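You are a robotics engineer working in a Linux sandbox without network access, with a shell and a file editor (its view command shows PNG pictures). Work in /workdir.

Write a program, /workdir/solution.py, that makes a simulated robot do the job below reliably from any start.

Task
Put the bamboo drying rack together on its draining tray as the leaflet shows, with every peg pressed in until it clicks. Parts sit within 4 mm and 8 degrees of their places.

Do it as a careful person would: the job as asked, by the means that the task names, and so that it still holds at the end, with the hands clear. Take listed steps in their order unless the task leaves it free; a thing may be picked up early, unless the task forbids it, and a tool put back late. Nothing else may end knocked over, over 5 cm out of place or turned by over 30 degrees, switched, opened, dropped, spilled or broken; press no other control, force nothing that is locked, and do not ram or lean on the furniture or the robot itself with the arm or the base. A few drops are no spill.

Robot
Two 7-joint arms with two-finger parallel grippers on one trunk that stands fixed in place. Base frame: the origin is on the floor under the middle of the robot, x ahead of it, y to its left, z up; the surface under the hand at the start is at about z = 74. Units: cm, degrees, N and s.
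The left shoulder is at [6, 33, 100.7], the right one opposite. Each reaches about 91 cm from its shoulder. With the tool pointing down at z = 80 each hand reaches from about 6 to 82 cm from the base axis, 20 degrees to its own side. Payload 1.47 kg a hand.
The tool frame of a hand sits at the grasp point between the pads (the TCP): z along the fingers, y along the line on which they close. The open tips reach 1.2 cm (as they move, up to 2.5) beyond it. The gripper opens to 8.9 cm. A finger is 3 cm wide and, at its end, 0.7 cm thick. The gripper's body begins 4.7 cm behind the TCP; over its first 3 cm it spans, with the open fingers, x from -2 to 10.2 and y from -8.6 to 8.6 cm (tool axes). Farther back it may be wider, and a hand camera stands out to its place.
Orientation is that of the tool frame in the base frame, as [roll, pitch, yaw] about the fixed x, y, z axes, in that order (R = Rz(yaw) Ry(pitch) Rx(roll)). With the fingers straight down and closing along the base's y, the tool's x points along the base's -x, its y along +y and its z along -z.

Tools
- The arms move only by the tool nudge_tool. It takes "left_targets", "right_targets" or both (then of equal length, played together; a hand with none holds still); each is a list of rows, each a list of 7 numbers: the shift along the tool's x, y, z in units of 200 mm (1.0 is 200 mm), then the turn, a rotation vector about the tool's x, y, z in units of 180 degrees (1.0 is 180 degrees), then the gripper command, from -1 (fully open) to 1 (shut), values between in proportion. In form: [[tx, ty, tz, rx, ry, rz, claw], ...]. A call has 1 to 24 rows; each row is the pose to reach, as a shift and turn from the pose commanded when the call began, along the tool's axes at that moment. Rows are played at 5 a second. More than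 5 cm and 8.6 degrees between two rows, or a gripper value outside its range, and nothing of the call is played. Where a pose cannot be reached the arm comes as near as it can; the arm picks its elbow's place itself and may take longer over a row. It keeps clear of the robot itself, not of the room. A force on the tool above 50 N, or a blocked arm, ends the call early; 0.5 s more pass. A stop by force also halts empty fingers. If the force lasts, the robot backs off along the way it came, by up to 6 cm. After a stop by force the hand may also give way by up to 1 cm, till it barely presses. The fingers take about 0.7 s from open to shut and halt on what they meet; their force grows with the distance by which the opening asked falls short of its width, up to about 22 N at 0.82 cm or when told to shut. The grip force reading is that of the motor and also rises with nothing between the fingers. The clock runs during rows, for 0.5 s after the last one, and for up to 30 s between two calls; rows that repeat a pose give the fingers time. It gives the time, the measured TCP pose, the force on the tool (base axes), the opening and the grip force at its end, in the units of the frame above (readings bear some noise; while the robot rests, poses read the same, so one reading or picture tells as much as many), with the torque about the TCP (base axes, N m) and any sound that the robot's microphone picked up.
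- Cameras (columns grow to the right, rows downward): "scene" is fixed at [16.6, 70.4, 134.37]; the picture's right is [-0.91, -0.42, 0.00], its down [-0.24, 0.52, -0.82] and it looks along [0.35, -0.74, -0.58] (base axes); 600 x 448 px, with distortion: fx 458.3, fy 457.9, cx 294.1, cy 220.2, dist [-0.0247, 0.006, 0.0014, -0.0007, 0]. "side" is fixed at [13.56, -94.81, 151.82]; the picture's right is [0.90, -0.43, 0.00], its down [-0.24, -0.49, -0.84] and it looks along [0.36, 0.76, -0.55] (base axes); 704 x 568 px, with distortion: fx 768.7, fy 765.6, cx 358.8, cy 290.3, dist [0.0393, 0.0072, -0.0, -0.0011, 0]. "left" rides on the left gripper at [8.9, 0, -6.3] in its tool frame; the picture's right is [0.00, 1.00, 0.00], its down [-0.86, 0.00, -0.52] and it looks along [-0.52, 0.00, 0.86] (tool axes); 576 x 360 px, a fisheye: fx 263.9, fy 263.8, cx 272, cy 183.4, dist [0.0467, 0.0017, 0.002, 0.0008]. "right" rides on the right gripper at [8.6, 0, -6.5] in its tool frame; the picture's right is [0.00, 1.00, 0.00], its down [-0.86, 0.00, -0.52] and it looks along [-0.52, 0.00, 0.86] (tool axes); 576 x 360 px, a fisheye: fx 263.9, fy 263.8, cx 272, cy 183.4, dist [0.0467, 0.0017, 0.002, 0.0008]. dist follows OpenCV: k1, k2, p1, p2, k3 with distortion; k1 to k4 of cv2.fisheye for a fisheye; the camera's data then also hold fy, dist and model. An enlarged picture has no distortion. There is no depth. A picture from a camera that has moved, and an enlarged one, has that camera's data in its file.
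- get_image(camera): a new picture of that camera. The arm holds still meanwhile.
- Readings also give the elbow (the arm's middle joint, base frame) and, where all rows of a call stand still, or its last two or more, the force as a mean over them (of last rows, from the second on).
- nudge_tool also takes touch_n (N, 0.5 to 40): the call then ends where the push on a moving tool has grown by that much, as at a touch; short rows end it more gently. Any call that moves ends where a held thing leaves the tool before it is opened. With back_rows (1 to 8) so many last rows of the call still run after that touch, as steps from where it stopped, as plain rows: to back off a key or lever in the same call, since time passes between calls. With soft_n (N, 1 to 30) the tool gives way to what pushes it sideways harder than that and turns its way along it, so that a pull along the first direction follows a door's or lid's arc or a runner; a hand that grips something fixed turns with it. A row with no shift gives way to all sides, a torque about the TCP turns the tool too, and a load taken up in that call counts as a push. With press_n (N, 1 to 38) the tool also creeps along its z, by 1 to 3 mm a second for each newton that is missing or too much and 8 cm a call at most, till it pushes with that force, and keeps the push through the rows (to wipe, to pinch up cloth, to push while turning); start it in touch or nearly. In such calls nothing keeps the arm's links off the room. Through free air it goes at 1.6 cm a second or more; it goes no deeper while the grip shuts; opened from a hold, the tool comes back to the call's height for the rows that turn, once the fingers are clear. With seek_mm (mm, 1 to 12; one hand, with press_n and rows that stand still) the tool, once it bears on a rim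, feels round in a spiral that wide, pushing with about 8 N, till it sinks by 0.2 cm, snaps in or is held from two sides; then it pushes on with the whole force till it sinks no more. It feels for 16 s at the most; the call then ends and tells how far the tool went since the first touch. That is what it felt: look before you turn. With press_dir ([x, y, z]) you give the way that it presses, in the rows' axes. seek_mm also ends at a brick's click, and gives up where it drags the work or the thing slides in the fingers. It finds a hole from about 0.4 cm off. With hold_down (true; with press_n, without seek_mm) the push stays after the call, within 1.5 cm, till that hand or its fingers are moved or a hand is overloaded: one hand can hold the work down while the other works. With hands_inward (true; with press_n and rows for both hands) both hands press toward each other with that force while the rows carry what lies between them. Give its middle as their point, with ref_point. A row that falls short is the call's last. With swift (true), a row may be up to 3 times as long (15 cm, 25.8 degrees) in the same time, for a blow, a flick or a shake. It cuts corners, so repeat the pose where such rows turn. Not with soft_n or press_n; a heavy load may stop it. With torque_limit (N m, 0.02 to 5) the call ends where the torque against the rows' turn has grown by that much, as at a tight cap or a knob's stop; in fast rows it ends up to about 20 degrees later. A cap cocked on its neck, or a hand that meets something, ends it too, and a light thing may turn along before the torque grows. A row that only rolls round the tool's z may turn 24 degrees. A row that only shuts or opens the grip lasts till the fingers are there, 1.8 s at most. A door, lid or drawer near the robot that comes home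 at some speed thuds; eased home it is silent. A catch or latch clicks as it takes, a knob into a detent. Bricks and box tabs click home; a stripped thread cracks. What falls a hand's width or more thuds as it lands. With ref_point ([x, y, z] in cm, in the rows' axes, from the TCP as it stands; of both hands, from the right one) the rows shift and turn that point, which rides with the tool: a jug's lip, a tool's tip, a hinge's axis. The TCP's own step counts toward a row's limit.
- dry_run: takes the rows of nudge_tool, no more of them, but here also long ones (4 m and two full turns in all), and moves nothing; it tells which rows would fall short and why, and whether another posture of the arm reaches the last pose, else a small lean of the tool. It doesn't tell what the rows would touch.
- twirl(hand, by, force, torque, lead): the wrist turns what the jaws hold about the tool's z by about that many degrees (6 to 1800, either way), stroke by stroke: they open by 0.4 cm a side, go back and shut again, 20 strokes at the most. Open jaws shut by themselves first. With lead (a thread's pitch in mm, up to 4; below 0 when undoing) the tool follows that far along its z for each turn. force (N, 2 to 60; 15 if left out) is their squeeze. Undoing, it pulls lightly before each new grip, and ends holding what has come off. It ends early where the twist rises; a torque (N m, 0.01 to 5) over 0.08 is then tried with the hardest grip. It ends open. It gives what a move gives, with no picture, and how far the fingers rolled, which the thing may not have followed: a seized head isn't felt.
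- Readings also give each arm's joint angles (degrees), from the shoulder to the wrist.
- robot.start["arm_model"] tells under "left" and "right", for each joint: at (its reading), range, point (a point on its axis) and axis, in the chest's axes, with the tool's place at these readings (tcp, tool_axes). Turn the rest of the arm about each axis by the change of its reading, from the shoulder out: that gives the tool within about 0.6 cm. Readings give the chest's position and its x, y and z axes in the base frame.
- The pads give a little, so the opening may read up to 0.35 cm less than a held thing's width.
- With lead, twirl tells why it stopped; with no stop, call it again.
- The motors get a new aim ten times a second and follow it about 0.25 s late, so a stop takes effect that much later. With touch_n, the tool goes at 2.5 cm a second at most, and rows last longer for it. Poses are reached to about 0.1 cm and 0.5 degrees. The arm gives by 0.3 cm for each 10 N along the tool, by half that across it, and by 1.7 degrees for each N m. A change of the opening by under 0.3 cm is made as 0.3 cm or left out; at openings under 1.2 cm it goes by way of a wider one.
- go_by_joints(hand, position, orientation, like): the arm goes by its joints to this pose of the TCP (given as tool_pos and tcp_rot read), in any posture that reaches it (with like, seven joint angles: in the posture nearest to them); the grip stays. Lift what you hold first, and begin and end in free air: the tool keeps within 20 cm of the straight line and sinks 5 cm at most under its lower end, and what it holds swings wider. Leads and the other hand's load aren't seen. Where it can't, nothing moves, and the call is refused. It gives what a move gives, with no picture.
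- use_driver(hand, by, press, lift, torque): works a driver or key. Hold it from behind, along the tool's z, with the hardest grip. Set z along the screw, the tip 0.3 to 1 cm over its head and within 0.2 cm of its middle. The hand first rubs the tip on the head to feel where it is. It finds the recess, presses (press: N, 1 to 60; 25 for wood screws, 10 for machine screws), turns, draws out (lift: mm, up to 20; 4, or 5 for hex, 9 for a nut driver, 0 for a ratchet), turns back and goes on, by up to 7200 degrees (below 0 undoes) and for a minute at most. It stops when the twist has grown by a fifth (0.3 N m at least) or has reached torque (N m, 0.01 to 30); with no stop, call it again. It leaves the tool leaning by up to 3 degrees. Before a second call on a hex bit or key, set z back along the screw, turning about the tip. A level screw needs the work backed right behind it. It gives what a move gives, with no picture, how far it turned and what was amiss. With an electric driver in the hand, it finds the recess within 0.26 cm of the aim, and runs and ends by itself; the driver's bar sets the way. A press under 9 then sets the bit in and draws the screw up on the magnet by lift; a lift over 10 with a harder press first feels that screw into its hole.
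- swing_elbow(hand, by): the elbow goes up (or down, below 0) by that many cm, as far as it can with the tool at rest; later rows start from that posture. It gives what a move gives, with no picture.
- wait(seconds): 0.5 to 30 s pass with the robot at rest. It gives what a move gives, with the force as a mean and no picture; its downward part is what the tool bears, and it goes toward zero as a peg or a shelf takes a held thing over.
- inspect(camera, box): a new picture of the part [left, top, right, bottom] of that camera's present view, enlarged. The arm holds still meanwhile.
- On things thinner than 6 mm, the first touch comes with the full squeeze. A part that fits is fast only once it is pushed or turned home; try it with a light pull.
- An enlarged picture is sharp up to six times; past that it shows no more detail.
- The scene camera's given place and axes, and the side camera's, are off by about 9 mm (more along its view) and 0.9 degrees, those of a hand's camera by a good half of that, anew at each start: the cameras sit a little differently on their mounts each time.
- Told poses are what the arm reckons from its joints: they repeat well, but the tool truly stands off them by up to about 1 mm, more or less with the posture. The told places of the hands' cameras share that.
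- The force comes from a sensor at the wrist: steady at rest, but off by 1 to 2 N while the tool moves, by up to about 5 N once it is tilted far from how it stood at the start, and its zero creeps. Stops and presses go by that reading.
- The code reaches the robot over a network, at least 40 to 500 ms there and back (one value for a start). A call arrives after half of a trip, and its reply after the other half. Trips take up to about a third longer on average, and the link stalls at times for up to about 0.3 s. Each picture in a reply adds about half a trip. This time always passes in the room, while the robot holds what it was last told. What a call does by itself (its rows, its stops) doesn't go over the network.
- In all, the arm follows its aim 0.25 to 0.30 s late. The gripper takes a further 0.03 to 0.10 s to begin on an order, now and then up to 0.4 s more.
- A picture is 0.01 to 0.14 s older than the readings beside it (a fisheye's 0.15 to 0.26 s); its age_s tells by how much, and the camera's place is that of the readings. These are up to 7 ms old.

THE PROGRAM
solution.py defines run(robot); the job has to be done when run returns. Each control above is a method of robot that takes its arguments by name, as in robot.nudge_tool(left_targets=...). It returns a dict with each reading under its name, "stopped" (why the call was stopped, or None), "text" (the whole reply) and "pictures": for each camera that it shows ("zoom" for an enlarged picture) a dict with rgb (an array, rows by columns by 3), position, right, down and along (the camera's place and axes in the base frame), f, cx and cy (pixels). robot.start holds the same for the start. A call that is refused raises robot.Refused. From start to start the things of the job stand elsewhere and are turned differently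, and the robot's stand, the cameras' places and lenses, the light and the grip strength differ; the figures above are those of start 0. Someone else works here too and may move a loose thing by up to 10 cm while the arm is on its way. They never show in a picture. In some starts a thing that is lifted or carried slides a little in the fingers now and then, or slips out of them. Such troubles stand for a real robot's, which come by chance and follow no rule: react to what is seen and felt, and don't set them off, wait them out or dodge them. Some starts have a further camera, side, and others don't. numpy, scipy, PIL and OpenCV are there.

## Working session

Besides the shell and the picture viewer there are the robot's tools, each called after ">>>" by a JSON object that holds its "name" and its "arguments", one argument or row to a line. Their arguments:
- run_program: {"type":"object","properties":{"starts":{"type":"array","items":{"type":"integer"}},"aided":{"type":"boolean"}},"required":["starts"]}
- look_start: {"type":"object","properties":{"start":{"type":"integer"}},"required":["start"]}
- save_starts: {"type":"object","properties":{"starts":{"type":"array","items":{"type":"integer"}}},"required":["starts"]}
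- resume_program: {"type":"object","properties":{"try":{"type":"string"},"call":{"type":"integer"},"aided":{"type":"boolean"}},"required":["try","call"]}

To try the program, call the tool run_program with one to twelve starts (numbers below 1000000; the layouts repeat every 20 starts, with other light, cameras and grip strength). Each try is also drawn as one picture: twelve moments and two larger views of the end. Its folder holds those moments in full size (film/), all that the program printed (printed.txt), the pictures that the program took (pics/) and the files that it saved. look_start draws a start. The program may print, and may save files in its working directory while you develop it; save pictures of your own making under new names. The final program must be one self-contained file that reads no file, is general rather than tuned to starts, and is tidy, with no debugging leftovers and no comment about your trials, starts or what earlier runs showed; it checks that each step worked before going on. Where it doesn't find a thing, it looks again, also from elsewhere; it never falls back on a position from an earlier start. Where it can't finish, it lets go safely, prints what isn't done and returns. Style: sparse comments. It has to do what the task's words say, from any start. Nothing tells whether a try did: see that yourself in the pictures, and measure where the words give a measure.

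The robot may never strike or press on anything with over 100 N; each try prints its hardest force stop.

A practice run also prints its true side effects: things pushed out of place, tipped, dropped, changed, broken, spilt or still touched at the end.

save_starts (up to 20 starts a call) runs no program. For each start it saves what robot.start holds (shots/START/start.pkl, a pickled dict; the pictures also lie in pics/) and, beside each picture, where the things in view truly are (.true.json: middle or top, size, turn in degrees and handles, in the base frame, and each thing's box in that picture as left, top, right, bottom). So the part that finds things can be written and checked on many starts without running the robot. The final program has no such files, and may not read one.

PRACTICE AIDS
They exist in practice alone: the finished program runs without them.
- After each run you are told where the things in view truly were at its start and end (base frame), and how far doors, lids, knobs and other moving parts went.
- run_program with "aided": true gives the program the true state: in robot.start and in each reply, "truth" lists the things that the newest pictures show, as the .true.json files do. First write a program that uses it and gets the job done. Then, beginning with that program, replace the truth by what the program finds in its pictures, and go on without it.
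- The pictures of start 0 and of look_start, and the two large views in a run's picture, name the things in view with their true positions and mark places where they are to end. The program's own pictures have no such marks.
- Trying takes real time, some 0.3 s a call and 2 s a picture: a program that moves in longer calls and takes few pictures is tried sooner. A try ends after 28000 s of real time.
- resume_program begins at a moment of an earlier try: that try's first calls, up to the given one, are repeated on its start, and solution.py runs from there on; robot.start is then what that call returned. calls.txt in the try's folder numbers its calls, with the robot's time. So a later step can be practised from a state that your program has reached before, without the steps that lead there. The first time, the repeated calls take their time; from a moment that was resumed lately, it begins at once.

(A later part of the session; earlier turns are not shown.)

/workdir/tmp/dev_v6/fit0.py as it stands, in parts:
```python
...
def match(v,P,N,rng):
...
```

View /workdir/runs/022_start400/film.png

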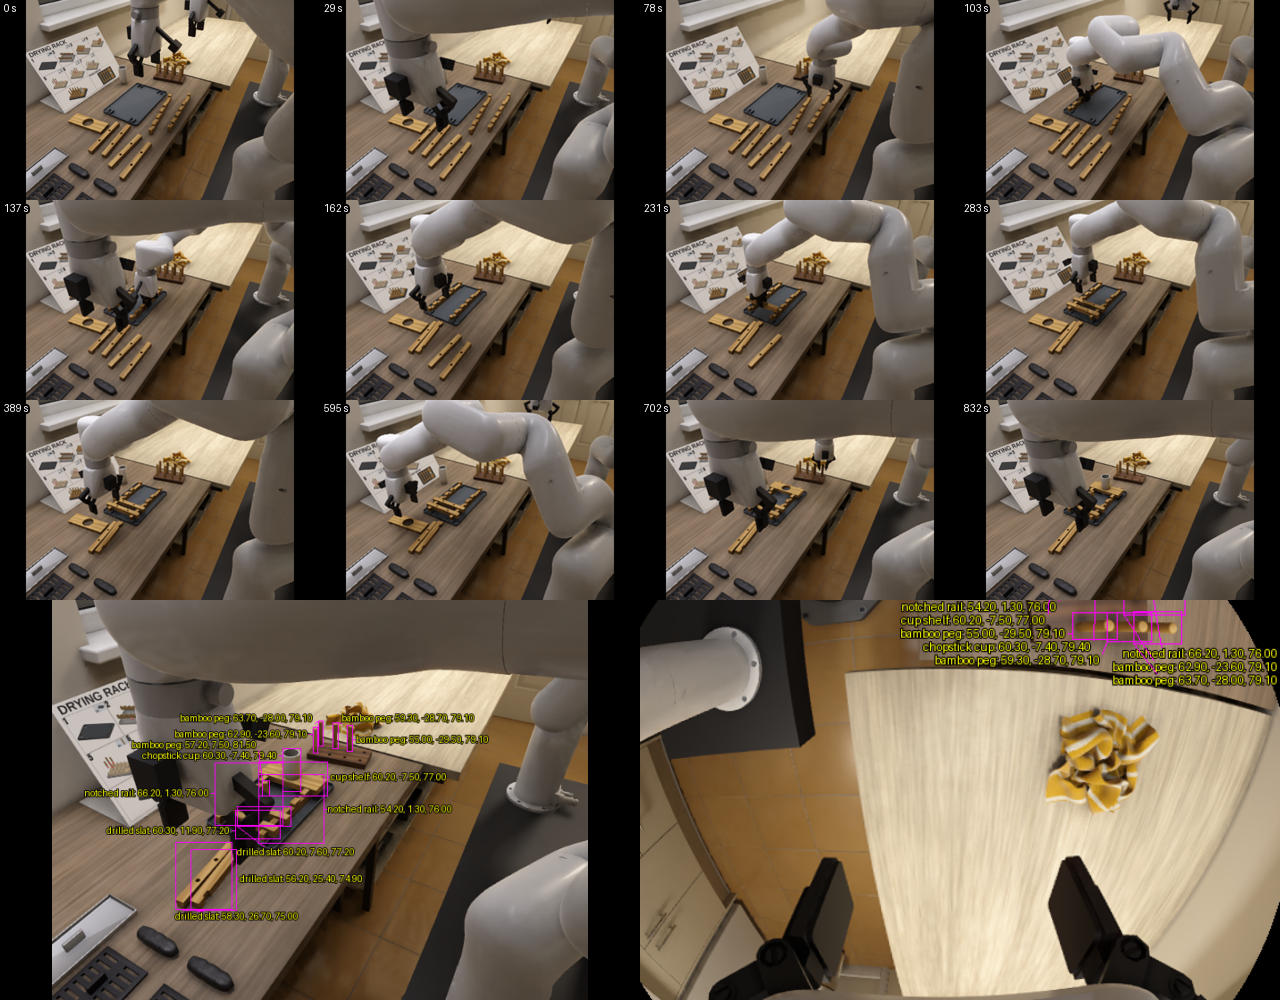

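```bash
cd /workdir; cat tmp/show.sh; tmp/show.sh 022_start410 41 90 | cut -c1-230
```

```text
#!/bin/bash
# show.sh run from to : log lines between call numbers, without joint angles
python3 - "$@" <<'PY'
import sys,re
run,a,b=sys.argv[1],int(sys.argv[2]),int(sys.argv[3]); skip=sys.argv[4] if len(sys.argv)>4 else None
n=0
for l in open(f'/workdir/runs/{run}/log.txt'):
    m=re.match(r'\s+#(\d+)',l)
    if m: n=int(m.group(1))
    if a<=n<=b:
        if skip and re.search(skip,l): continue
        l=re.sub(r' J\[[^\]]*\]','',l.rstrip()).replace("stopped in row","STOP row").replace(": the force on the tool changed by as much as was asked; the commanded pose is now the measured one","").replace(', ',' ').replace('observe','ob')
        print(l[:200])
PY
  #41 look 13 miss [0.01 -0.01 -0.03]
   ob tray at [65.12 1.26 74.0] d[0.01 -0.03 0.0 0.0 0.0 -0.02] s0.99/138 0.03
   verify far rail 0.95 [0.01 0.02 -0.05 -0.0 0.02 0.05]
== near rail
  #42 t119 l 16r  p[37.89 41.96 105.9] F[0.0 0.3 0.0] w8.88 g0
 plan right rail [52.0 0.0 75.6] face0 c0.0 tips[0.0 0.0 -0.9] (15.8 49 ln0) o2.9
  #43 t123 r 14r  p[51.98 0.06 85.14] F[0.5 0.4 0.1] w8.88 g0
  #44 look 14 miss [0.0 -0.0 0.0]
   ob tray at [65.28 1.23 74.0] d[0.16 -0.03 0.0 0.0 -0.0 -0.09] s0.86/261 0.09
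   ob rail at [52.24 0.09 75.59] d[0.21 0.04 -0.01 0.01 -0.0 -0.07] s0.88/259
  #45 t128 r 18r {'touch_n': 6} p[52.27 0.07 77.07] F[0.4 0.1 0.2] w2.87 g0
  #46 t129 r 2r  p[52.28 0.07 77.09] F[0.6 0.3 0.2] w1.39 g25
  #47 look 15 miss [0.04 -0.02 0.02]
   ob tray at [65.24 1.24 74.0] d[-0.04 0.01 0.0 -0.0 0.0 0.02] s0.84/92 0.02
   held rail at [52.45 0.0 75.6] d[-0.07 0.21 -0.0 0.01 -0.05 0.41] s0.74
   held rail at [52.46 0.1 75.68] d[-0.03 0.22 0.08 -0.01 -0.62 -0.38] s0.80 loose
   amiss 0.74 0.55 4.53
  #48 t135 r 8r  p[59.1 1.28 85.61] F[0.3 0.2 -0.4] w1.39 g25
  #49 look 16 miss [0.02 -0.01 -0.01]
   ob tray at [65.34 1.36 74.0] d[0.1 0.11 -0.0 0.0 -0.0 0.47] s0.88/345 0.02
   held rail at [59.29 1.23 84.12] d[0.0 0.02 -0.0 0.01 -0.26 -0.1] s0.68
   held rail at [59.3 1.3 84.16] d[-0.08 0.02 0.04 0.0 -0.81 0.14] s0.74 loose
  #50 t141 r 5r  p[59.13 1.41 79.42] F[0.3 0.1 -0.7] w1.39 g24
  #51 t144 r 18r {'touch_n': 5} p[59.14 1.38 77.51] F[0.2 0.0 0.7] w1.39 g25 STOP row 16 (right hand): the force on the tool changed by as much as was asked; the commanded pose now lies on the row's l
   short 0.02 True
  #52 t146 r 2r  p[59.14 1.38 77.51] F[0.3 0.1 0.2] w3.04 g0
  #53 t147 r 3r  p[59.14 1.36 81.52] F[0.4 -0.2 0.2] w3.04 g0
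  #54 t149 r 7r  p[59.14 1.29 89.5] F[0.5 0.0 0.1] w8.88 g0
  #55 look 17 miss [-0.0 -0.01 -0.01]
   ob tray at [65.26 1.33 74.0] d[-0.08 -0.03 -0.0 0.0 -0.0 -0.34] s0.94/324 -0.02
   verify near rail 0.95 [0.03 0.12 0.28 0.02 0.13 0.01]
TROUBLE in place: the part does not sit right
== near rail
 plan right rail [59.3 1.5 76.1] face0 c0.0 tips[0.0 0.0 -0.9] (9.2 57 ln0) o2.9
  #56 t151 r 3r  p[59.28 1.26 85.51] F[0.3 0.1 0.2] w8.88 g0
  #57 look 18 miss [-0.0 -0.04 -0.07]
   ob tray at [65.29 1.26 74.0] d[0.03 -0.07 0.0 0.0 -0.0 -0.04] s0.89/301 0.1
   ob rail at [59.31 1.41 76.15] d[0.03 -0.05 0.01 -0.01 -0.0 -0.04] s0.90/259
  #58 t156 r 17r {'touch_n': 6} p[59.3 1.41 77.64] F[0.3 -0.1 0.3] w2.87 g0
  #59 t157 r 2r  p[59.26 1.42 77.62] F[-1.8 1.1 0.3] w1.39 g25
  #60 look 19 miss [-0.05 0.03 0.01]
   ob tray at [65.34 1.32 74.0] d[0.05 0.05 0.0 0.0 -0.0 -0.04] s0.87/179 0.03
   held rail at [59.42 1.48 76.14] d[0.07 0.11 0.0 0.01 -0.26 0.09] s0.71
   held rail at [59.42 1.43 76.09] d[-0.02 0.1 -0.06 0.01 -1.48 0.04] s0.74 loose
   amiss 0.71 0.6 4.43
  #61 t162 r 6r  p[59.18 1.31 85.59] F[0.2 0.0 -0.7] w1.39 g25
  #62 look 20 miss [0.0 0.02 -0.03]
   ob tray at [65.32 1.32 74.0] d[-0.02 0.01 0.0 -0.0 -0.0 -0.0] s0.88/351 0.04
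   held rail at [59.33 1.35 84.11] d[0.0 -0.01 -0.0 0.0 -0.17 -0.18] s0.72
   held rail at [59.34 1.26 84.04] d[0.09 -0.01 -0.08 0.01 -1.51 0.13] s0.76 loose
  #63 t168 r 5r  p[59.2 1.32 79.44] F[0.2 0.3 -0.7] w1.39 g25
  #64 t172 r 18r {'touch_n': 5} p[59.16 1.31 77.63] F[0.6 0.2 0.2] w1.39 g25 STOP row 16 (right hand): the force on the tool changed by as much as was asked; the commanded pose now lies on the row's l
   short 0.15 True
  #65 t177 r 21r {'touch_n': 15} p[59.22 1.41 77.63] F[0.7 2.1 3.9] w1.39 g25
  #66 t178 r 4r {'touch_n': 5} p[59.2 1.37 77.63] F[-0.1 -1.0 1.0] w1.39 g25 STOP row 4 (right hand): the force on the tool changed by as much as was asked; the commanded pose now lies on the row's li
   short 0.15 True
  #67 t183 r 21r {'touch_n': 15} p[59.15 1.37 77.62] F[-2.7 -0.8 5.6] w1.39 g25
  #68 t184 r 4r {'touch_n': 5} p[59.17 1.37 77.62] F[0.6 0.3 0.2] w1.39 g25 STOP row 4 (right hand): the force on the tool changed by as much as was asked; the commanded pose now lies on the row's lin
   short 0.14 True
  #69 t186 r 2r  p[59.18 1.37 77.62] F[0.4 0.2 0.1] w3.04 g0
  #70 t187 r 3r  p[59.21 1.29 81.65] F[0.3 0.0 0.1] w3.04 g0
  #71 t189 r 7r  p[59.16 1.35 89.6] F[0.3 0.0 0.0] w8.88 g0
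  #72 look 21 miss [-0.02 0.06 -0.02]
   ob tray at [65.34 1.32 74.0] d[0.02 -0.01 -0.0 0.0 -0.0 0.04] s0.95/327 -0.0
   verify near rail 0.92 [-0.05 0.09 0.36 -0.02 0.09 0.07]
TROUBLE in place: the part does not sit right
== near rail
 plan right rail [59.3 1.4 76.2] face0 c0.0 tips[0.0 0.0 -0.9] (9.3 57 ln0) o2.9
  #73 t191 r 3r  p[59.25 1.27 85.58] F[0.1 0.4 0.2] w8.88 g0
  #74 look 22 miss [-0.03 0.01 -0.07]
   ob tray at [65.37 1.28 74.0] d[0.03 -0.04 0.0 0.0 -0.0 -0.02] s0.89/304 0.08
   ob rail at [59.33 1.42 76.22] d[0.03 0.01 0.0 -0.0 -0.0 -0.01] s0.91/259
  #75 t195 r 17r {'touch_n': 6} p[59.35 1.48 77.66] F[0.3 0.0 0.5] w2.84 g0
  #76 t197 r 2r  p[59.32 1.5 77.67] F[-1.5 1.0 0.6] w1.39 g26
  #77 look 23 miss [-0.01 0.1 -0.02]
   ob tray at [65.39 1.29 74.0] d[0.02 0.01 0.0 0.0 -0.0 -0.01] s0.88/181 0.03
   held rail at [59.47 1.55 76.22] d[0.12 0.13 0.0 0.02 -0.25 -0.1] s0.64
   held rail at [59.47 1.26 76.04] d[0.16 0.14 -0.17 -0.01 -1.14 -0.02] s0.75 loose
   amiss 0.64 0.71 0.02
  #78 t202 r 6r  p[59.23 1.3 85.62] F[0.5 0.2 -0.4] w1.39 g25
  #79 look 24 miss [-0.01 0.03 0.01]
   ob tray at [65.4 1.28 74.0] d[0.01 -0.01 0.0 0.0 -0.0 -0.06] s0.87/349 0.03
   held rail at [59.38 1.35 84.17] d[0.02 0.0 -0.0 0.0 -0.11 -0.02] s0.60
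   held rail at [59.38 1.02 83.96] d[0.32 0.01 -0.21 -0.0 -1.11 -0.13] s0.70 loose
  #80 t206 r 5r  p[59.25 1.24 79.37] F[0.6 0.1 -0.4] w1.39 g24
  #81 t209 r 18r {'touch_n': 5} p[59.23 1.38 78.15] F[0.8 1.9 0.8] w1.39 g25 STOP row 12 (right hand): the force on the tool changed by as much as was asked; the commanded pose now lies on the row's l
   short 0.7 True
  #82 t214 r 21r {'touch_n': 15} p[59.22 1.27 78.18] F[-1.7 3.4 4.7] w1.39 g25
  #83 t215 r 7r {'touch_n': 5} p[59.31 1.33 78.16] F[0.2 3.0 1.2] w1.39 g26 STOP row 4 (right hand): the force on the tool changed by as much as was asked; the commanded pose now lies on the row's lin
   short 0.71 True
  #84 t220 r 21r {'touch_n': 15} p[59.27 1.31 78.16] F[0.8 4.5 2.9] w1.39 g24
  #85 t221 r 8r {'touch_n': 5} p[59.27 1.17 78.24] F[-0.4 1.4 0.9] w1.39 g25 STOP row 3 (right hand): the force on the tool changed by as much as was asked; the commanded pose now lies on the row's li
   short 0.79 True
  #86 t226 r 21r {'touch_n': 15} p[59.24 1.21 78.21] F[-2.1 1.1 6.5] w1.39 g25
  #87 t228 r 8r {'touch_n': 5} p[59.25 1.22 78.2] F[0.6 2.1 1.4] w1.39 g25 STOP row 5 (right hand): the force on the tool changed by as much as was asked; the commanded pose now lies on the row's line
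   short 0.75 True
  #88 t233 r 21r {'touch_n': 15} p[59.19 1.42 77.86] F[1.7 3.5 -0.5] w1.39 g25
  #89 t234 r 8r {'touch_n': 5} p[59.21 1.37 77.62] F[1.0 2.7 0.4] w1.39 g25 STOP row 6 (right hand): the force on the tool changed by as much as was asked; the commanded pose now lies on the row's lin
   short 0.17 True
  #90 t236 r 2r  p[59.17 1.17 77.63] F[0.3 -0.1 0.4] w3.04 g0
```

```bash
cd /workdir; cat dev/dbg.py; cat tmp/drop.py; grep -h "verify" runs/0{19,20,21,22}_*/log.txt | grep -v peg | awk '{print}' | head -5
```

```text
import pickle, os, sys, time, glob, json
os.environ['OPENBLAS_NUM_THREADS']='1'
for f in sorted(glob.glob('/workdir/dev/[a-'+os.environ.get('UPTO','f')+']_*.py')): exec(compile(open(f).read(),f,'exec'))
np.set_printoptions(precision=3,suppress=True,linewidth=200)
def draw(view,things,scale=2,fingers=False,gain=1.0,text=None):
    im=cv2.resize(np.clip(view.lens['rgb'][:,:,::-1]*float(gain),0,255).astype(np.uint8),None,fx=scale,fy=scale,interpolation=cv2.INTER_CUBIC)
    for t in things:
        P,N,ch,off,w=match_edges(view,t,things,2)
        for uv,o,ww in zip(view.project(P),off,w):
            cv2.circle(im,tuple(int(round(((a+.5)*scale-.5)*8)) for a in uv),8,(0,255,0) if ww>.2 and abs(o)<1.2 else (0,0,255),-1,cv2.LINE_AA,3)
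    if fingers:
        for lo,hi in view.fingers:
            for ax in range(3):
                for a,b in itertools.product((0,1),(0,1)):
                    P=np.zeros((12,3)); o=[i for i in range(3) if i!=ax]; P[:,ax]=np.linspace(lo[ax],hi[ax],12); P[:,o[0]]=(lo,hi)[a][o[0]]; P[:,o[1]]=(lo,hi)[b][o[1]]
                    cv2.polylines(im,[((view.project(apply(view.tool,P))+.5)*scale).astype(np.int32)],False,(255,0,255),1)
    if text: cv2.putText(im,text,(8,22),0,.7,(255,255,0),2)
    return im
def sheet(ims,cols,name='/workdir/tmp/a.png'):
    ims=list(ims)
    while len(ims)%cols: ims.append(ims[0]*0)
    cv2.imwrite(name,np.vstack([np.hstack(ims[i:i+cols]) for i in range(0,len(ims),cols)]))
def xyy(t): return np.r_[t.place,yaw_of(t.pose)].round(2)
def truth(s):
    out={}
    for f in glob.glob(f'/workdir/shots/{s%20}/pics/*.true.json'):
        for t in json.load(open(f))['things']: out[(t['name'],tuple(t['centre']))]=t
    res=[]
    for t in out.values():
        sh={'notched rail':RAIL,'drilled slat':SLAT,'cup shelf':SHELF,'chopstick cup':CUP,'bamboo peg':PEG}.get(t['name'])
        if sh is None: continue
        z={RAIL:75.6,SLAT:75,SHELF:74.8,CUP:79,PEG:79.15}[sh]
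        res.append(Thing(sh,flat(*t['centre'][:2],z,t['yaw']+(90 if sh in (SLAT,SHELF) else 0))))
    return res
def load_survey(path):
    log=pickle.load(open(path,'rb'))['log']; out={}
    for side in ('left','right'):
        cam=Camera(); V=[View(p,cam,T,w) for sd,T,p,w in log if sd==side]; cam.table=V[0].learn_colours(); out[side]=V
    return out
def err(T): return np.r_[T[:3,3],rotvec_of(T)].round(2)
def calibrated(path):
    S=load_survey(path)
    for side,V in S.items():
        cam=V[0].camera
        t=Thing(TRAY,search(V[:1],TRAY,np.eye(4),(45,82,-18,18),1)[0]); 
        fit(V[:1],[t],sigma=np.array([1,1,1,2,2,5]),reaches=(8,6,4,3,2))
        x,y=t.place[:2]; t.pose=flat(x,y,74,yaw_of(t.pose))
        for k in (1,2,3,4): fit(V[:k],[t],camera=cam,reaches=(12,9,6,4,3,2))
        fit(V,[t],camera=cam,reaches=(2,1.5,1.5))
        for v in V: v.mask_fingers()
    return S,t
def nearest(tr,t):
    c=[x for x in tr if x.shape is t.shape]
    if not c: return None
    b=min(c,key=lambda x:np.linalg.norm(x.place-t.place))
    per=t.shape.period
    return np.r_[t.place-b.place,0 if t.shape.round else (yaw_of(t.pose)-yaw_of(b.pose)+per/2)%per-per/2].round(2)
class Zoom(View):
    def project(self,points):
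        pose,lens=self.pose,self.lens; d=(points-pose[:3,3])@pose[:3,:3]
        return np.stack([lens['cx']+lens['f']*d[...,0]/np.maximum(d[...,2],.1),lens['cy']+lens['f']*d[...,1]/np.maximum(d[...,2],.1)],-1)

def ortho(V,z=74,x=(28,100),y=(-50,50),k=5):
    X,Y=np.meshgrid(np.arange(x[1],x[0],-1/k),np.arange(y[1],y[0],-1/k),indexing='ij'); P=np.dstack([X,Y,0*X+z]); out=[]
    for v in V:
        uv=v.project(P); im=sample(np.float32(v.lens['rgb'][:,:,::-1]),uv); im[sample(v.clear,uv)<.99]=np.nan; out.append(im)
    import warnings
    with warnings.catch_warnings():
        warnings.simplefilter('ignore'); im=np.nan_to_num(np.nanmedian(out,0)).astype(np.uint8)
    for a in range(-50,110,10):
        if x[0]<a<x[1]: cv2.putText(im,str(a),(0,int((x[1]-a)*k)),0,.35,(255,255,0),1); im[int((x[1]-a)*k),::4]=(255,255,0)
        if y[0]<a<y[1]: cv2.putText(im,str(a),(int((y[1]-a)*k),10),0,.35,(255,255,0),1); im[::4,int((y[1]-a)*k)]=(255,255,0)
    return im
class FakeRobot:
    def __init__(self,k): self.start=pickle.load(open(f'/workdir/shots/{k%20}/start.pkl','rb'))
def nominal_slots(tray):
    T=tray.pose
    S=[(RAIL,T@flat(0,y,FLOOR+1.6)) for y in (6,-6)]+[(SLAT,T@flat(x,0,FLOOR+2.8,90)) for x in NOTCH_X]+[(SHELF,T@flat(SHELF_X,0,FLOOR+2.6,90))]
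    S+=[(PEG,T@flat(x,y,FLOOR+3.8+3.25)) for x in NOTCH_X for y in (3,-3)]+[(CUP,T@flat(SHELF_X,0,FLOOR+5))]
    return S
def describe(p):
    o=[]
    for P in (p.pick,p.place):
        T=P@p.grasp.tool; o.append('(%.1f %d ln%d)'%(*p.arm.reach(T),angle_between(T[:3,2],-UP)))
    return f"{p.thing.shape.name[:5]} {p.arm.side[0]} c{p.cost:.1f} x{apply(p.grasp.tool,(0,0,2.4))[0]:.0f} "+''.join(o)+f" o{p.pick_opening-p.grasp.width:.1f}/{p.place_opening-p.grasp.width:.1f}"
SHAPES={s.name:s for s in (TRAY,RAIL,SLAT,SHELF,PEG,CUP,LEAFLET,BLOCK)}
_looks={}
def look(run,i):
    if run not in _looks: _looks[run]=pickle.load(open(f'/workdir/runs/{run}/looks.pkl','rb'))
    l=_looks[run][i]; pic=dict(l['pic']); pic['rgb']=cv2.imdecode(pic['rgb'],1)
    c=Camera(); c.error=l['error']; c.gains=l.get('gains')
    if c.gains is None:
        f=[x for x in _looks[run] if x['side']==l['side']][0]; p=dict(f['pic']); p['rgb']=cv2.imdecode(p['rgb'],1); c0=Camera(); View(p,c0,f['tool'],f['width']); c.gains=c0.gains
    ts=[]
    for n,p,pl in l['things']: t=Thing(SHAPES[n],p.copy()); t.placed=pl; ts.append(t)
    return View(pic,c,l['tool'],l['width']),ts
def crop(im,scale,box): return im[box[1]*scale:box[3]*scale,box[0]*scale:box[2]*scale]

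def survey_views(run):
    V=[look(run,i)[0] for i in range(8)]; L=_looks[run]
    for v,l in zip(V,L): v.camera.error=[x for x in L[8:]+L[3:4]+L[7:8] if x['side']==l['side']][0]['error']
    return V

# ---- test: parts are let go while they are carried
_move = Arm.move; _place = Job.place; _armed = [False]; _rngs = []; _count = collections.Counter()
def _place2(self, arm, slot):
    if not _rngs: _rngs.append(np.random.default_rng(int(self.scene.tray.place[0] * 1e6) % 100000))
    p = {RAIL: 0.3, SLAT: 0.25, SHELF: 0.35, PEG: 0.13, CUP: 0.3}[slot.shape]
    _armed[0] = _rngs[0].random() < p and _count[slot] < 1 and sum(_count.values()) < 4
    _count[slot] += _armed[0]
    return _place(self, arm, slot)
Job.place = _place2
def _move2(self, *goals, stride=4.0):
    if self.load and _armed[0]:
        _armed[0] = False
        steps = self.route(goals, stride); k = int(_rngs[0].integers(min(3, len(steps) - 1), min(len(steps), 10) + 1))
        self.play(steps[:max(k, 1)]); say('FORCED DROP', self.load.shape.name, k, len(steps), _r(self.load.place, 1))
        self.grip(self.width + 1.2); self.play([self.aim] * 2); self.grip(0)
        return False
    return _move(self, *goals, stride=stride)
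Arm.move = _move2
   verify far rail 0.94 [0.05, -0.02, -0.09, 0.0, -0.02, -0.08]
   verify near rail 0.94 [-0.01, 0.01, 0.15, 0.04, 0.01, -0.06]
   verify slat 1 0.97 [0.09, -0.01, 0.03, 0.09, -0.01, 0.11]
   verify slat 2 0.99 [0.08, 0.01, 0.02, 0.08, -0.01, 0.08]
   verify slat 3 0.99 [0.06, -0.02, 0.04, 0.06, -0.02, 0.1]
```

```bash
cd /workdir; python - <<'E'
import re,glob,collections,numpy as np
D=collections.defaultdict(list)
for f in sorted(glob.glob('runs/0[12][0-9]_*/log.txt')):
    if int(f[5:8])<19: continue
    chk=False
    for l in open(f):
        if l.startswith('== '): chk=l.startswith('== CHECK')
        m=re.match(r'\s+verify (.*?) ([\d.]+) \[(.*)\]',l)
        if m:
            n=m.group(1); k='peg' if 'peg' in n else 'rail' if 'rail' in n else 'shelf' if 'shelf' in n else 'slat' if 'slat' in n else 'cup'
            o=np.array([float(x) for x in m.group(3).split(',')]).reshape(2,3)
            D[k,chk].append((float(m.group(2)),o[:,2].max(),o[:,2].mean(),np.abs(o[:,:2]).max(),f[5:17]))
for k,v in sorted(D.items()):
    a=np.array([x[:4] for x in v]); print(k,len(a),'share min',np.sort(a[:,0])[:4],'zmax',np.sort(a[:,1])[-6:].round(2),'zmean',np.sort(a[:,2])[-4:].round(2),'xy',np.sort(a[:,3])[-4:].round(2))
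    print('    ',[x[4] for x in sorted(v,key=lambda x:-x[1])[:5]])
E
grep -A40 "== CHECK" runs/022_start410/log.txt | grep verify; grep SURVEY runs/022_start410/log.txt | sed 's/.*cams//'
```

```text
('cup', False) 33 share min [0.87 0.94 0.97 0.97] zmax [0.03 0.05 0.06 0.07 0.07 0.09] zmean [0.06 0.06 0.06 0.08] xy [0.17 0.19 0.2  0.22]
     ['019_start204', '021_start304', '021_start316', '022_start400', '022_start402']
('cup', True) 33 share min [0.86 0.92 0.93 0.94] zmax [0.12 0.12 0.12 0.13 0.14 0.15] zmean [0.12 0.12 0.14 0.15] xy [0.18 0.18 0.18 0.23]
     ['021_start304', '019_start204', '021_start305', '019_start202', '022_start400']
('peg', True) 279 share min [0.46 0.62 0.63 0.65] zmax [0.09 0.1  0.1  0.11 0.14 0.15] zmean [0.1  0.11 0.14 0.15] xy [0.18 0.22 0.26 0.3 ]
     ['022_start418', '022_start418', '021_start304', '019_start204', '019_start204']
('rail', False) 74 share min [0.77 0.83 0.84 0.87] zmax [0.15 0.16 0.19 0.23 0.28 0.36] zmean [0.12 0.12 0.15 0.22] xy [0.1  0.11 0.12 0.13]
     ['022_start410', '022_start410', '020_start218', '019_start202', '019_start209']
('rail', True) 72 share min [0.77 0.8  0.8  0.81] zmax [0.1  0.13 0.13 0.13 0.15 0.15] zmean [0.08 0.08 0.08 0.1 ] xy [0.12 0.12 0.12 0.12]
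     ['020_start213', '020_start217', '019_start200', '019_start201', '021_start319']
('shelf', False) 33 share min [0.83 0.84 0.84 0.85] zmax [0.13 0.17 0.17 0.18 0.19 0.2 ] zmean [0.12 0.14 0.14 0.14] xy [0.08 0.09 0.09 0.09]
     ['019_start202', '022_start402', '020_start210', '019_start203', '020_start217']
('shelf', True) 33 share min [0.73 0.81 0.81 0.84] zmax [0.06 0.06 0.06 0.06 0.09 0.12] zmean [0.04 0.05 0.08 0.12] xy [0.07 0.07 0.08 0.09]
     ['021_start304', '019_start204', '020_start210', '020_start212', '022_start400']
('slat', False) 141 share min [0.83 0.84 0.86 0.86] zmax [0.18 0.19 0.19 0.21 0.21 0.24] zmean [0.12 0.14 0.15 0.15] xy [0.12 0.13 0.13 0.14]
     ['020_start210', '020_start211', '020_start211', '019_start203', '019_start203']
('slat', True) 141 share min [0.75 0.78 0.79 0.8 ] zmax [0.07 0.07 0.07 0.08 0.08 0.09] zmean [0.06 0.06 0.06 0.06] xy [0.09 0.09 0.09 0.1 ]
     ['021_start303', '019_start202', '021_start304', '019_start200', '020_start214']
   verify far rail 0.92 [0.02, 0.08, 0.08, -0.03, 0.08, 0.01]
   verify near rail 0.83 [0.03, -0.01, 0.01, -0.07, -0.0, -0.13]
   verify slat 1 0.96 [-0.05, 0.04, 0.03, -0.05, -0.01, -0.02]
   verify slat 2 0.94 [0.03, -0.0, 0.05, 0.03, -0.06, 0.01]
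   verify slat 3 0.9 [-0.02, 0.01, 0.07, -0.02, 0.01, 0.04]
   verify slat 4 0.92 [0.05, 0.07, 0.04, 0.05, 0.02, 0.03]
   verify cup shelf 0.86 [0.03, 0.03, 0.01, 0.03, -0.02, 0.01]
   verify far peg of slat 1 0.99 [-0.04, -0.01, 0.0, -0.04, -0.01, 0.0]
   verify near peg of slat 1 0.97 [-0.03, 0.01, 0.03, -0.03, 0.01, 0.03]
   verify far peg of slat 2 0.89 [0.04, -0.05, 0.04, 0.04, -0.05, 0.04]
   verify near peg of slat 2 0.9 [0.05, -0.04, 0.03, 0.05, -0.04, 0.04]
   verify far peg of slat 3 0.84 [-0.05, -0.03, 0.02, -0.05, -0.03, 0.03]
   verify near peg of slat 3 0.62 [-0.02, -0.02, -0.0, -0.02, -0.02, -0.0]
   verify far peg of slat 4 0.78 [0.12, 0.0, 0.01, 0.12, 0.0, 0.01]
   verify near peg of slat 4 0.46 [0.11, 0.02, 0.0, 0.11, 0.02, 0.0]
   verify cup 0.86 [0.12, -0.06, 0.08, 0.12, -0.06, 0.08]
 [([0.1, 0.18, -0.62, 0.44, 0.35, -0.01], [1.17, 1.19, 1.34]), ([0.25, -0.31, 0.14, -0.3, 0.27, -0.24], [0.98, 0.98, 1.06])]
```

```bash
cd /workdir; python tmp/pegs.py 019 020 021 022 | tail -12; cat tmp/pegs.py
```

```text
0.0 110 mean [ 0.04 -0.02] sd [0.11 0.08] first 0.76
9.0 98 mean [ 0.05 -0.01] sd [0.13 0.09] first 0.69
19.0 54 mean [ 0.01 -0.02] sd [0.1  0.06] first 0.78
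25.0 1 mean [-0.02 -0.09] sd [0. 0.] first 1.0
27.0 11 mean [ 0.01 -0.04] sd [0.07 0.05] first 0.82
34.0 1 mean [-0.09 -0.01] sd [0. 0.] first 1.0
39.0 1 mean [ 0.08 -0.28] sd [0. 0.] first 0.0
45.0 1 mean [0.01 0.13] sd [0. 0.] first 1.0
50.0 1 mean [-0.36  0.  ] sd [0. 0.] first 0.0
54.0 1 mean [ 0.1  -0.14] sd [0. 0.] first 0.0
[[-0.12  1.    0.31 -0.09  0.12 -0.07 -0.12 -0.   -0.19  0.37]
 [-0.04  0.31  1.   -0.01 -0.06 -0.18 -0.05  0.01 -0.2   0.1 ]]
import glob,re,sys,numpy as np
rows=[]
for f in sorted(sum((glob.glob(f'runs/{p}*/log.txt') for p in sys.argv[1:]),[])):
    out=[]; cur=None
    for l in open(f):
        if l.startswith(' plan ') and ' peg ' in l: cur=dict(arm=l.split()[1][0],ln=int(re.search(r'ln(\d+)',l).group(1)),h=[],n=0,face='face0' in l)
        if not cur: continue
        m=re.match(r'\s+held peg at \[.*?\] d\[(.*?)\] s([\d.]+)',l)
        if m: cur['h'].append([float(x) for x in m.group(1).split(', ')][:2]+[float(m.group(2))])
        if l.startswith('   short'): cur['n']+=1
        if l.startswith('   pressed'): cur['click']='True' in l
        if l.startswith('   ended') and cur.get('click'):
            e=[float(x) for x in re.search(r'\[(.*?)\]',l).group(1).split(', ')]
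            out.append(f"{cur['arm']}{cur['ln']}:{e[0]:.2f},{e[1]:.2f}".replace('0.','.')); rows.append((cur['ln'],*e,*cur['h'][0],*cur['h'][-1],cur['n'])); cur=None
    print(f[5:-8],' '.join(out))
R=np.array(rows); np.save('tmp/pegs.npy',R)
for ln in sorted(set(R[:,0])):
    r=R[R[:,0]==ln]; print(ln,len(r),'mean',r[:,1:3].mean(0).round(2),'sd',r[:,1:3].std(0).round(2),'first',(r[:,-1]==1).mean().round(2))
print(np.corrcoef(R.T)[1:3].round(2))
```

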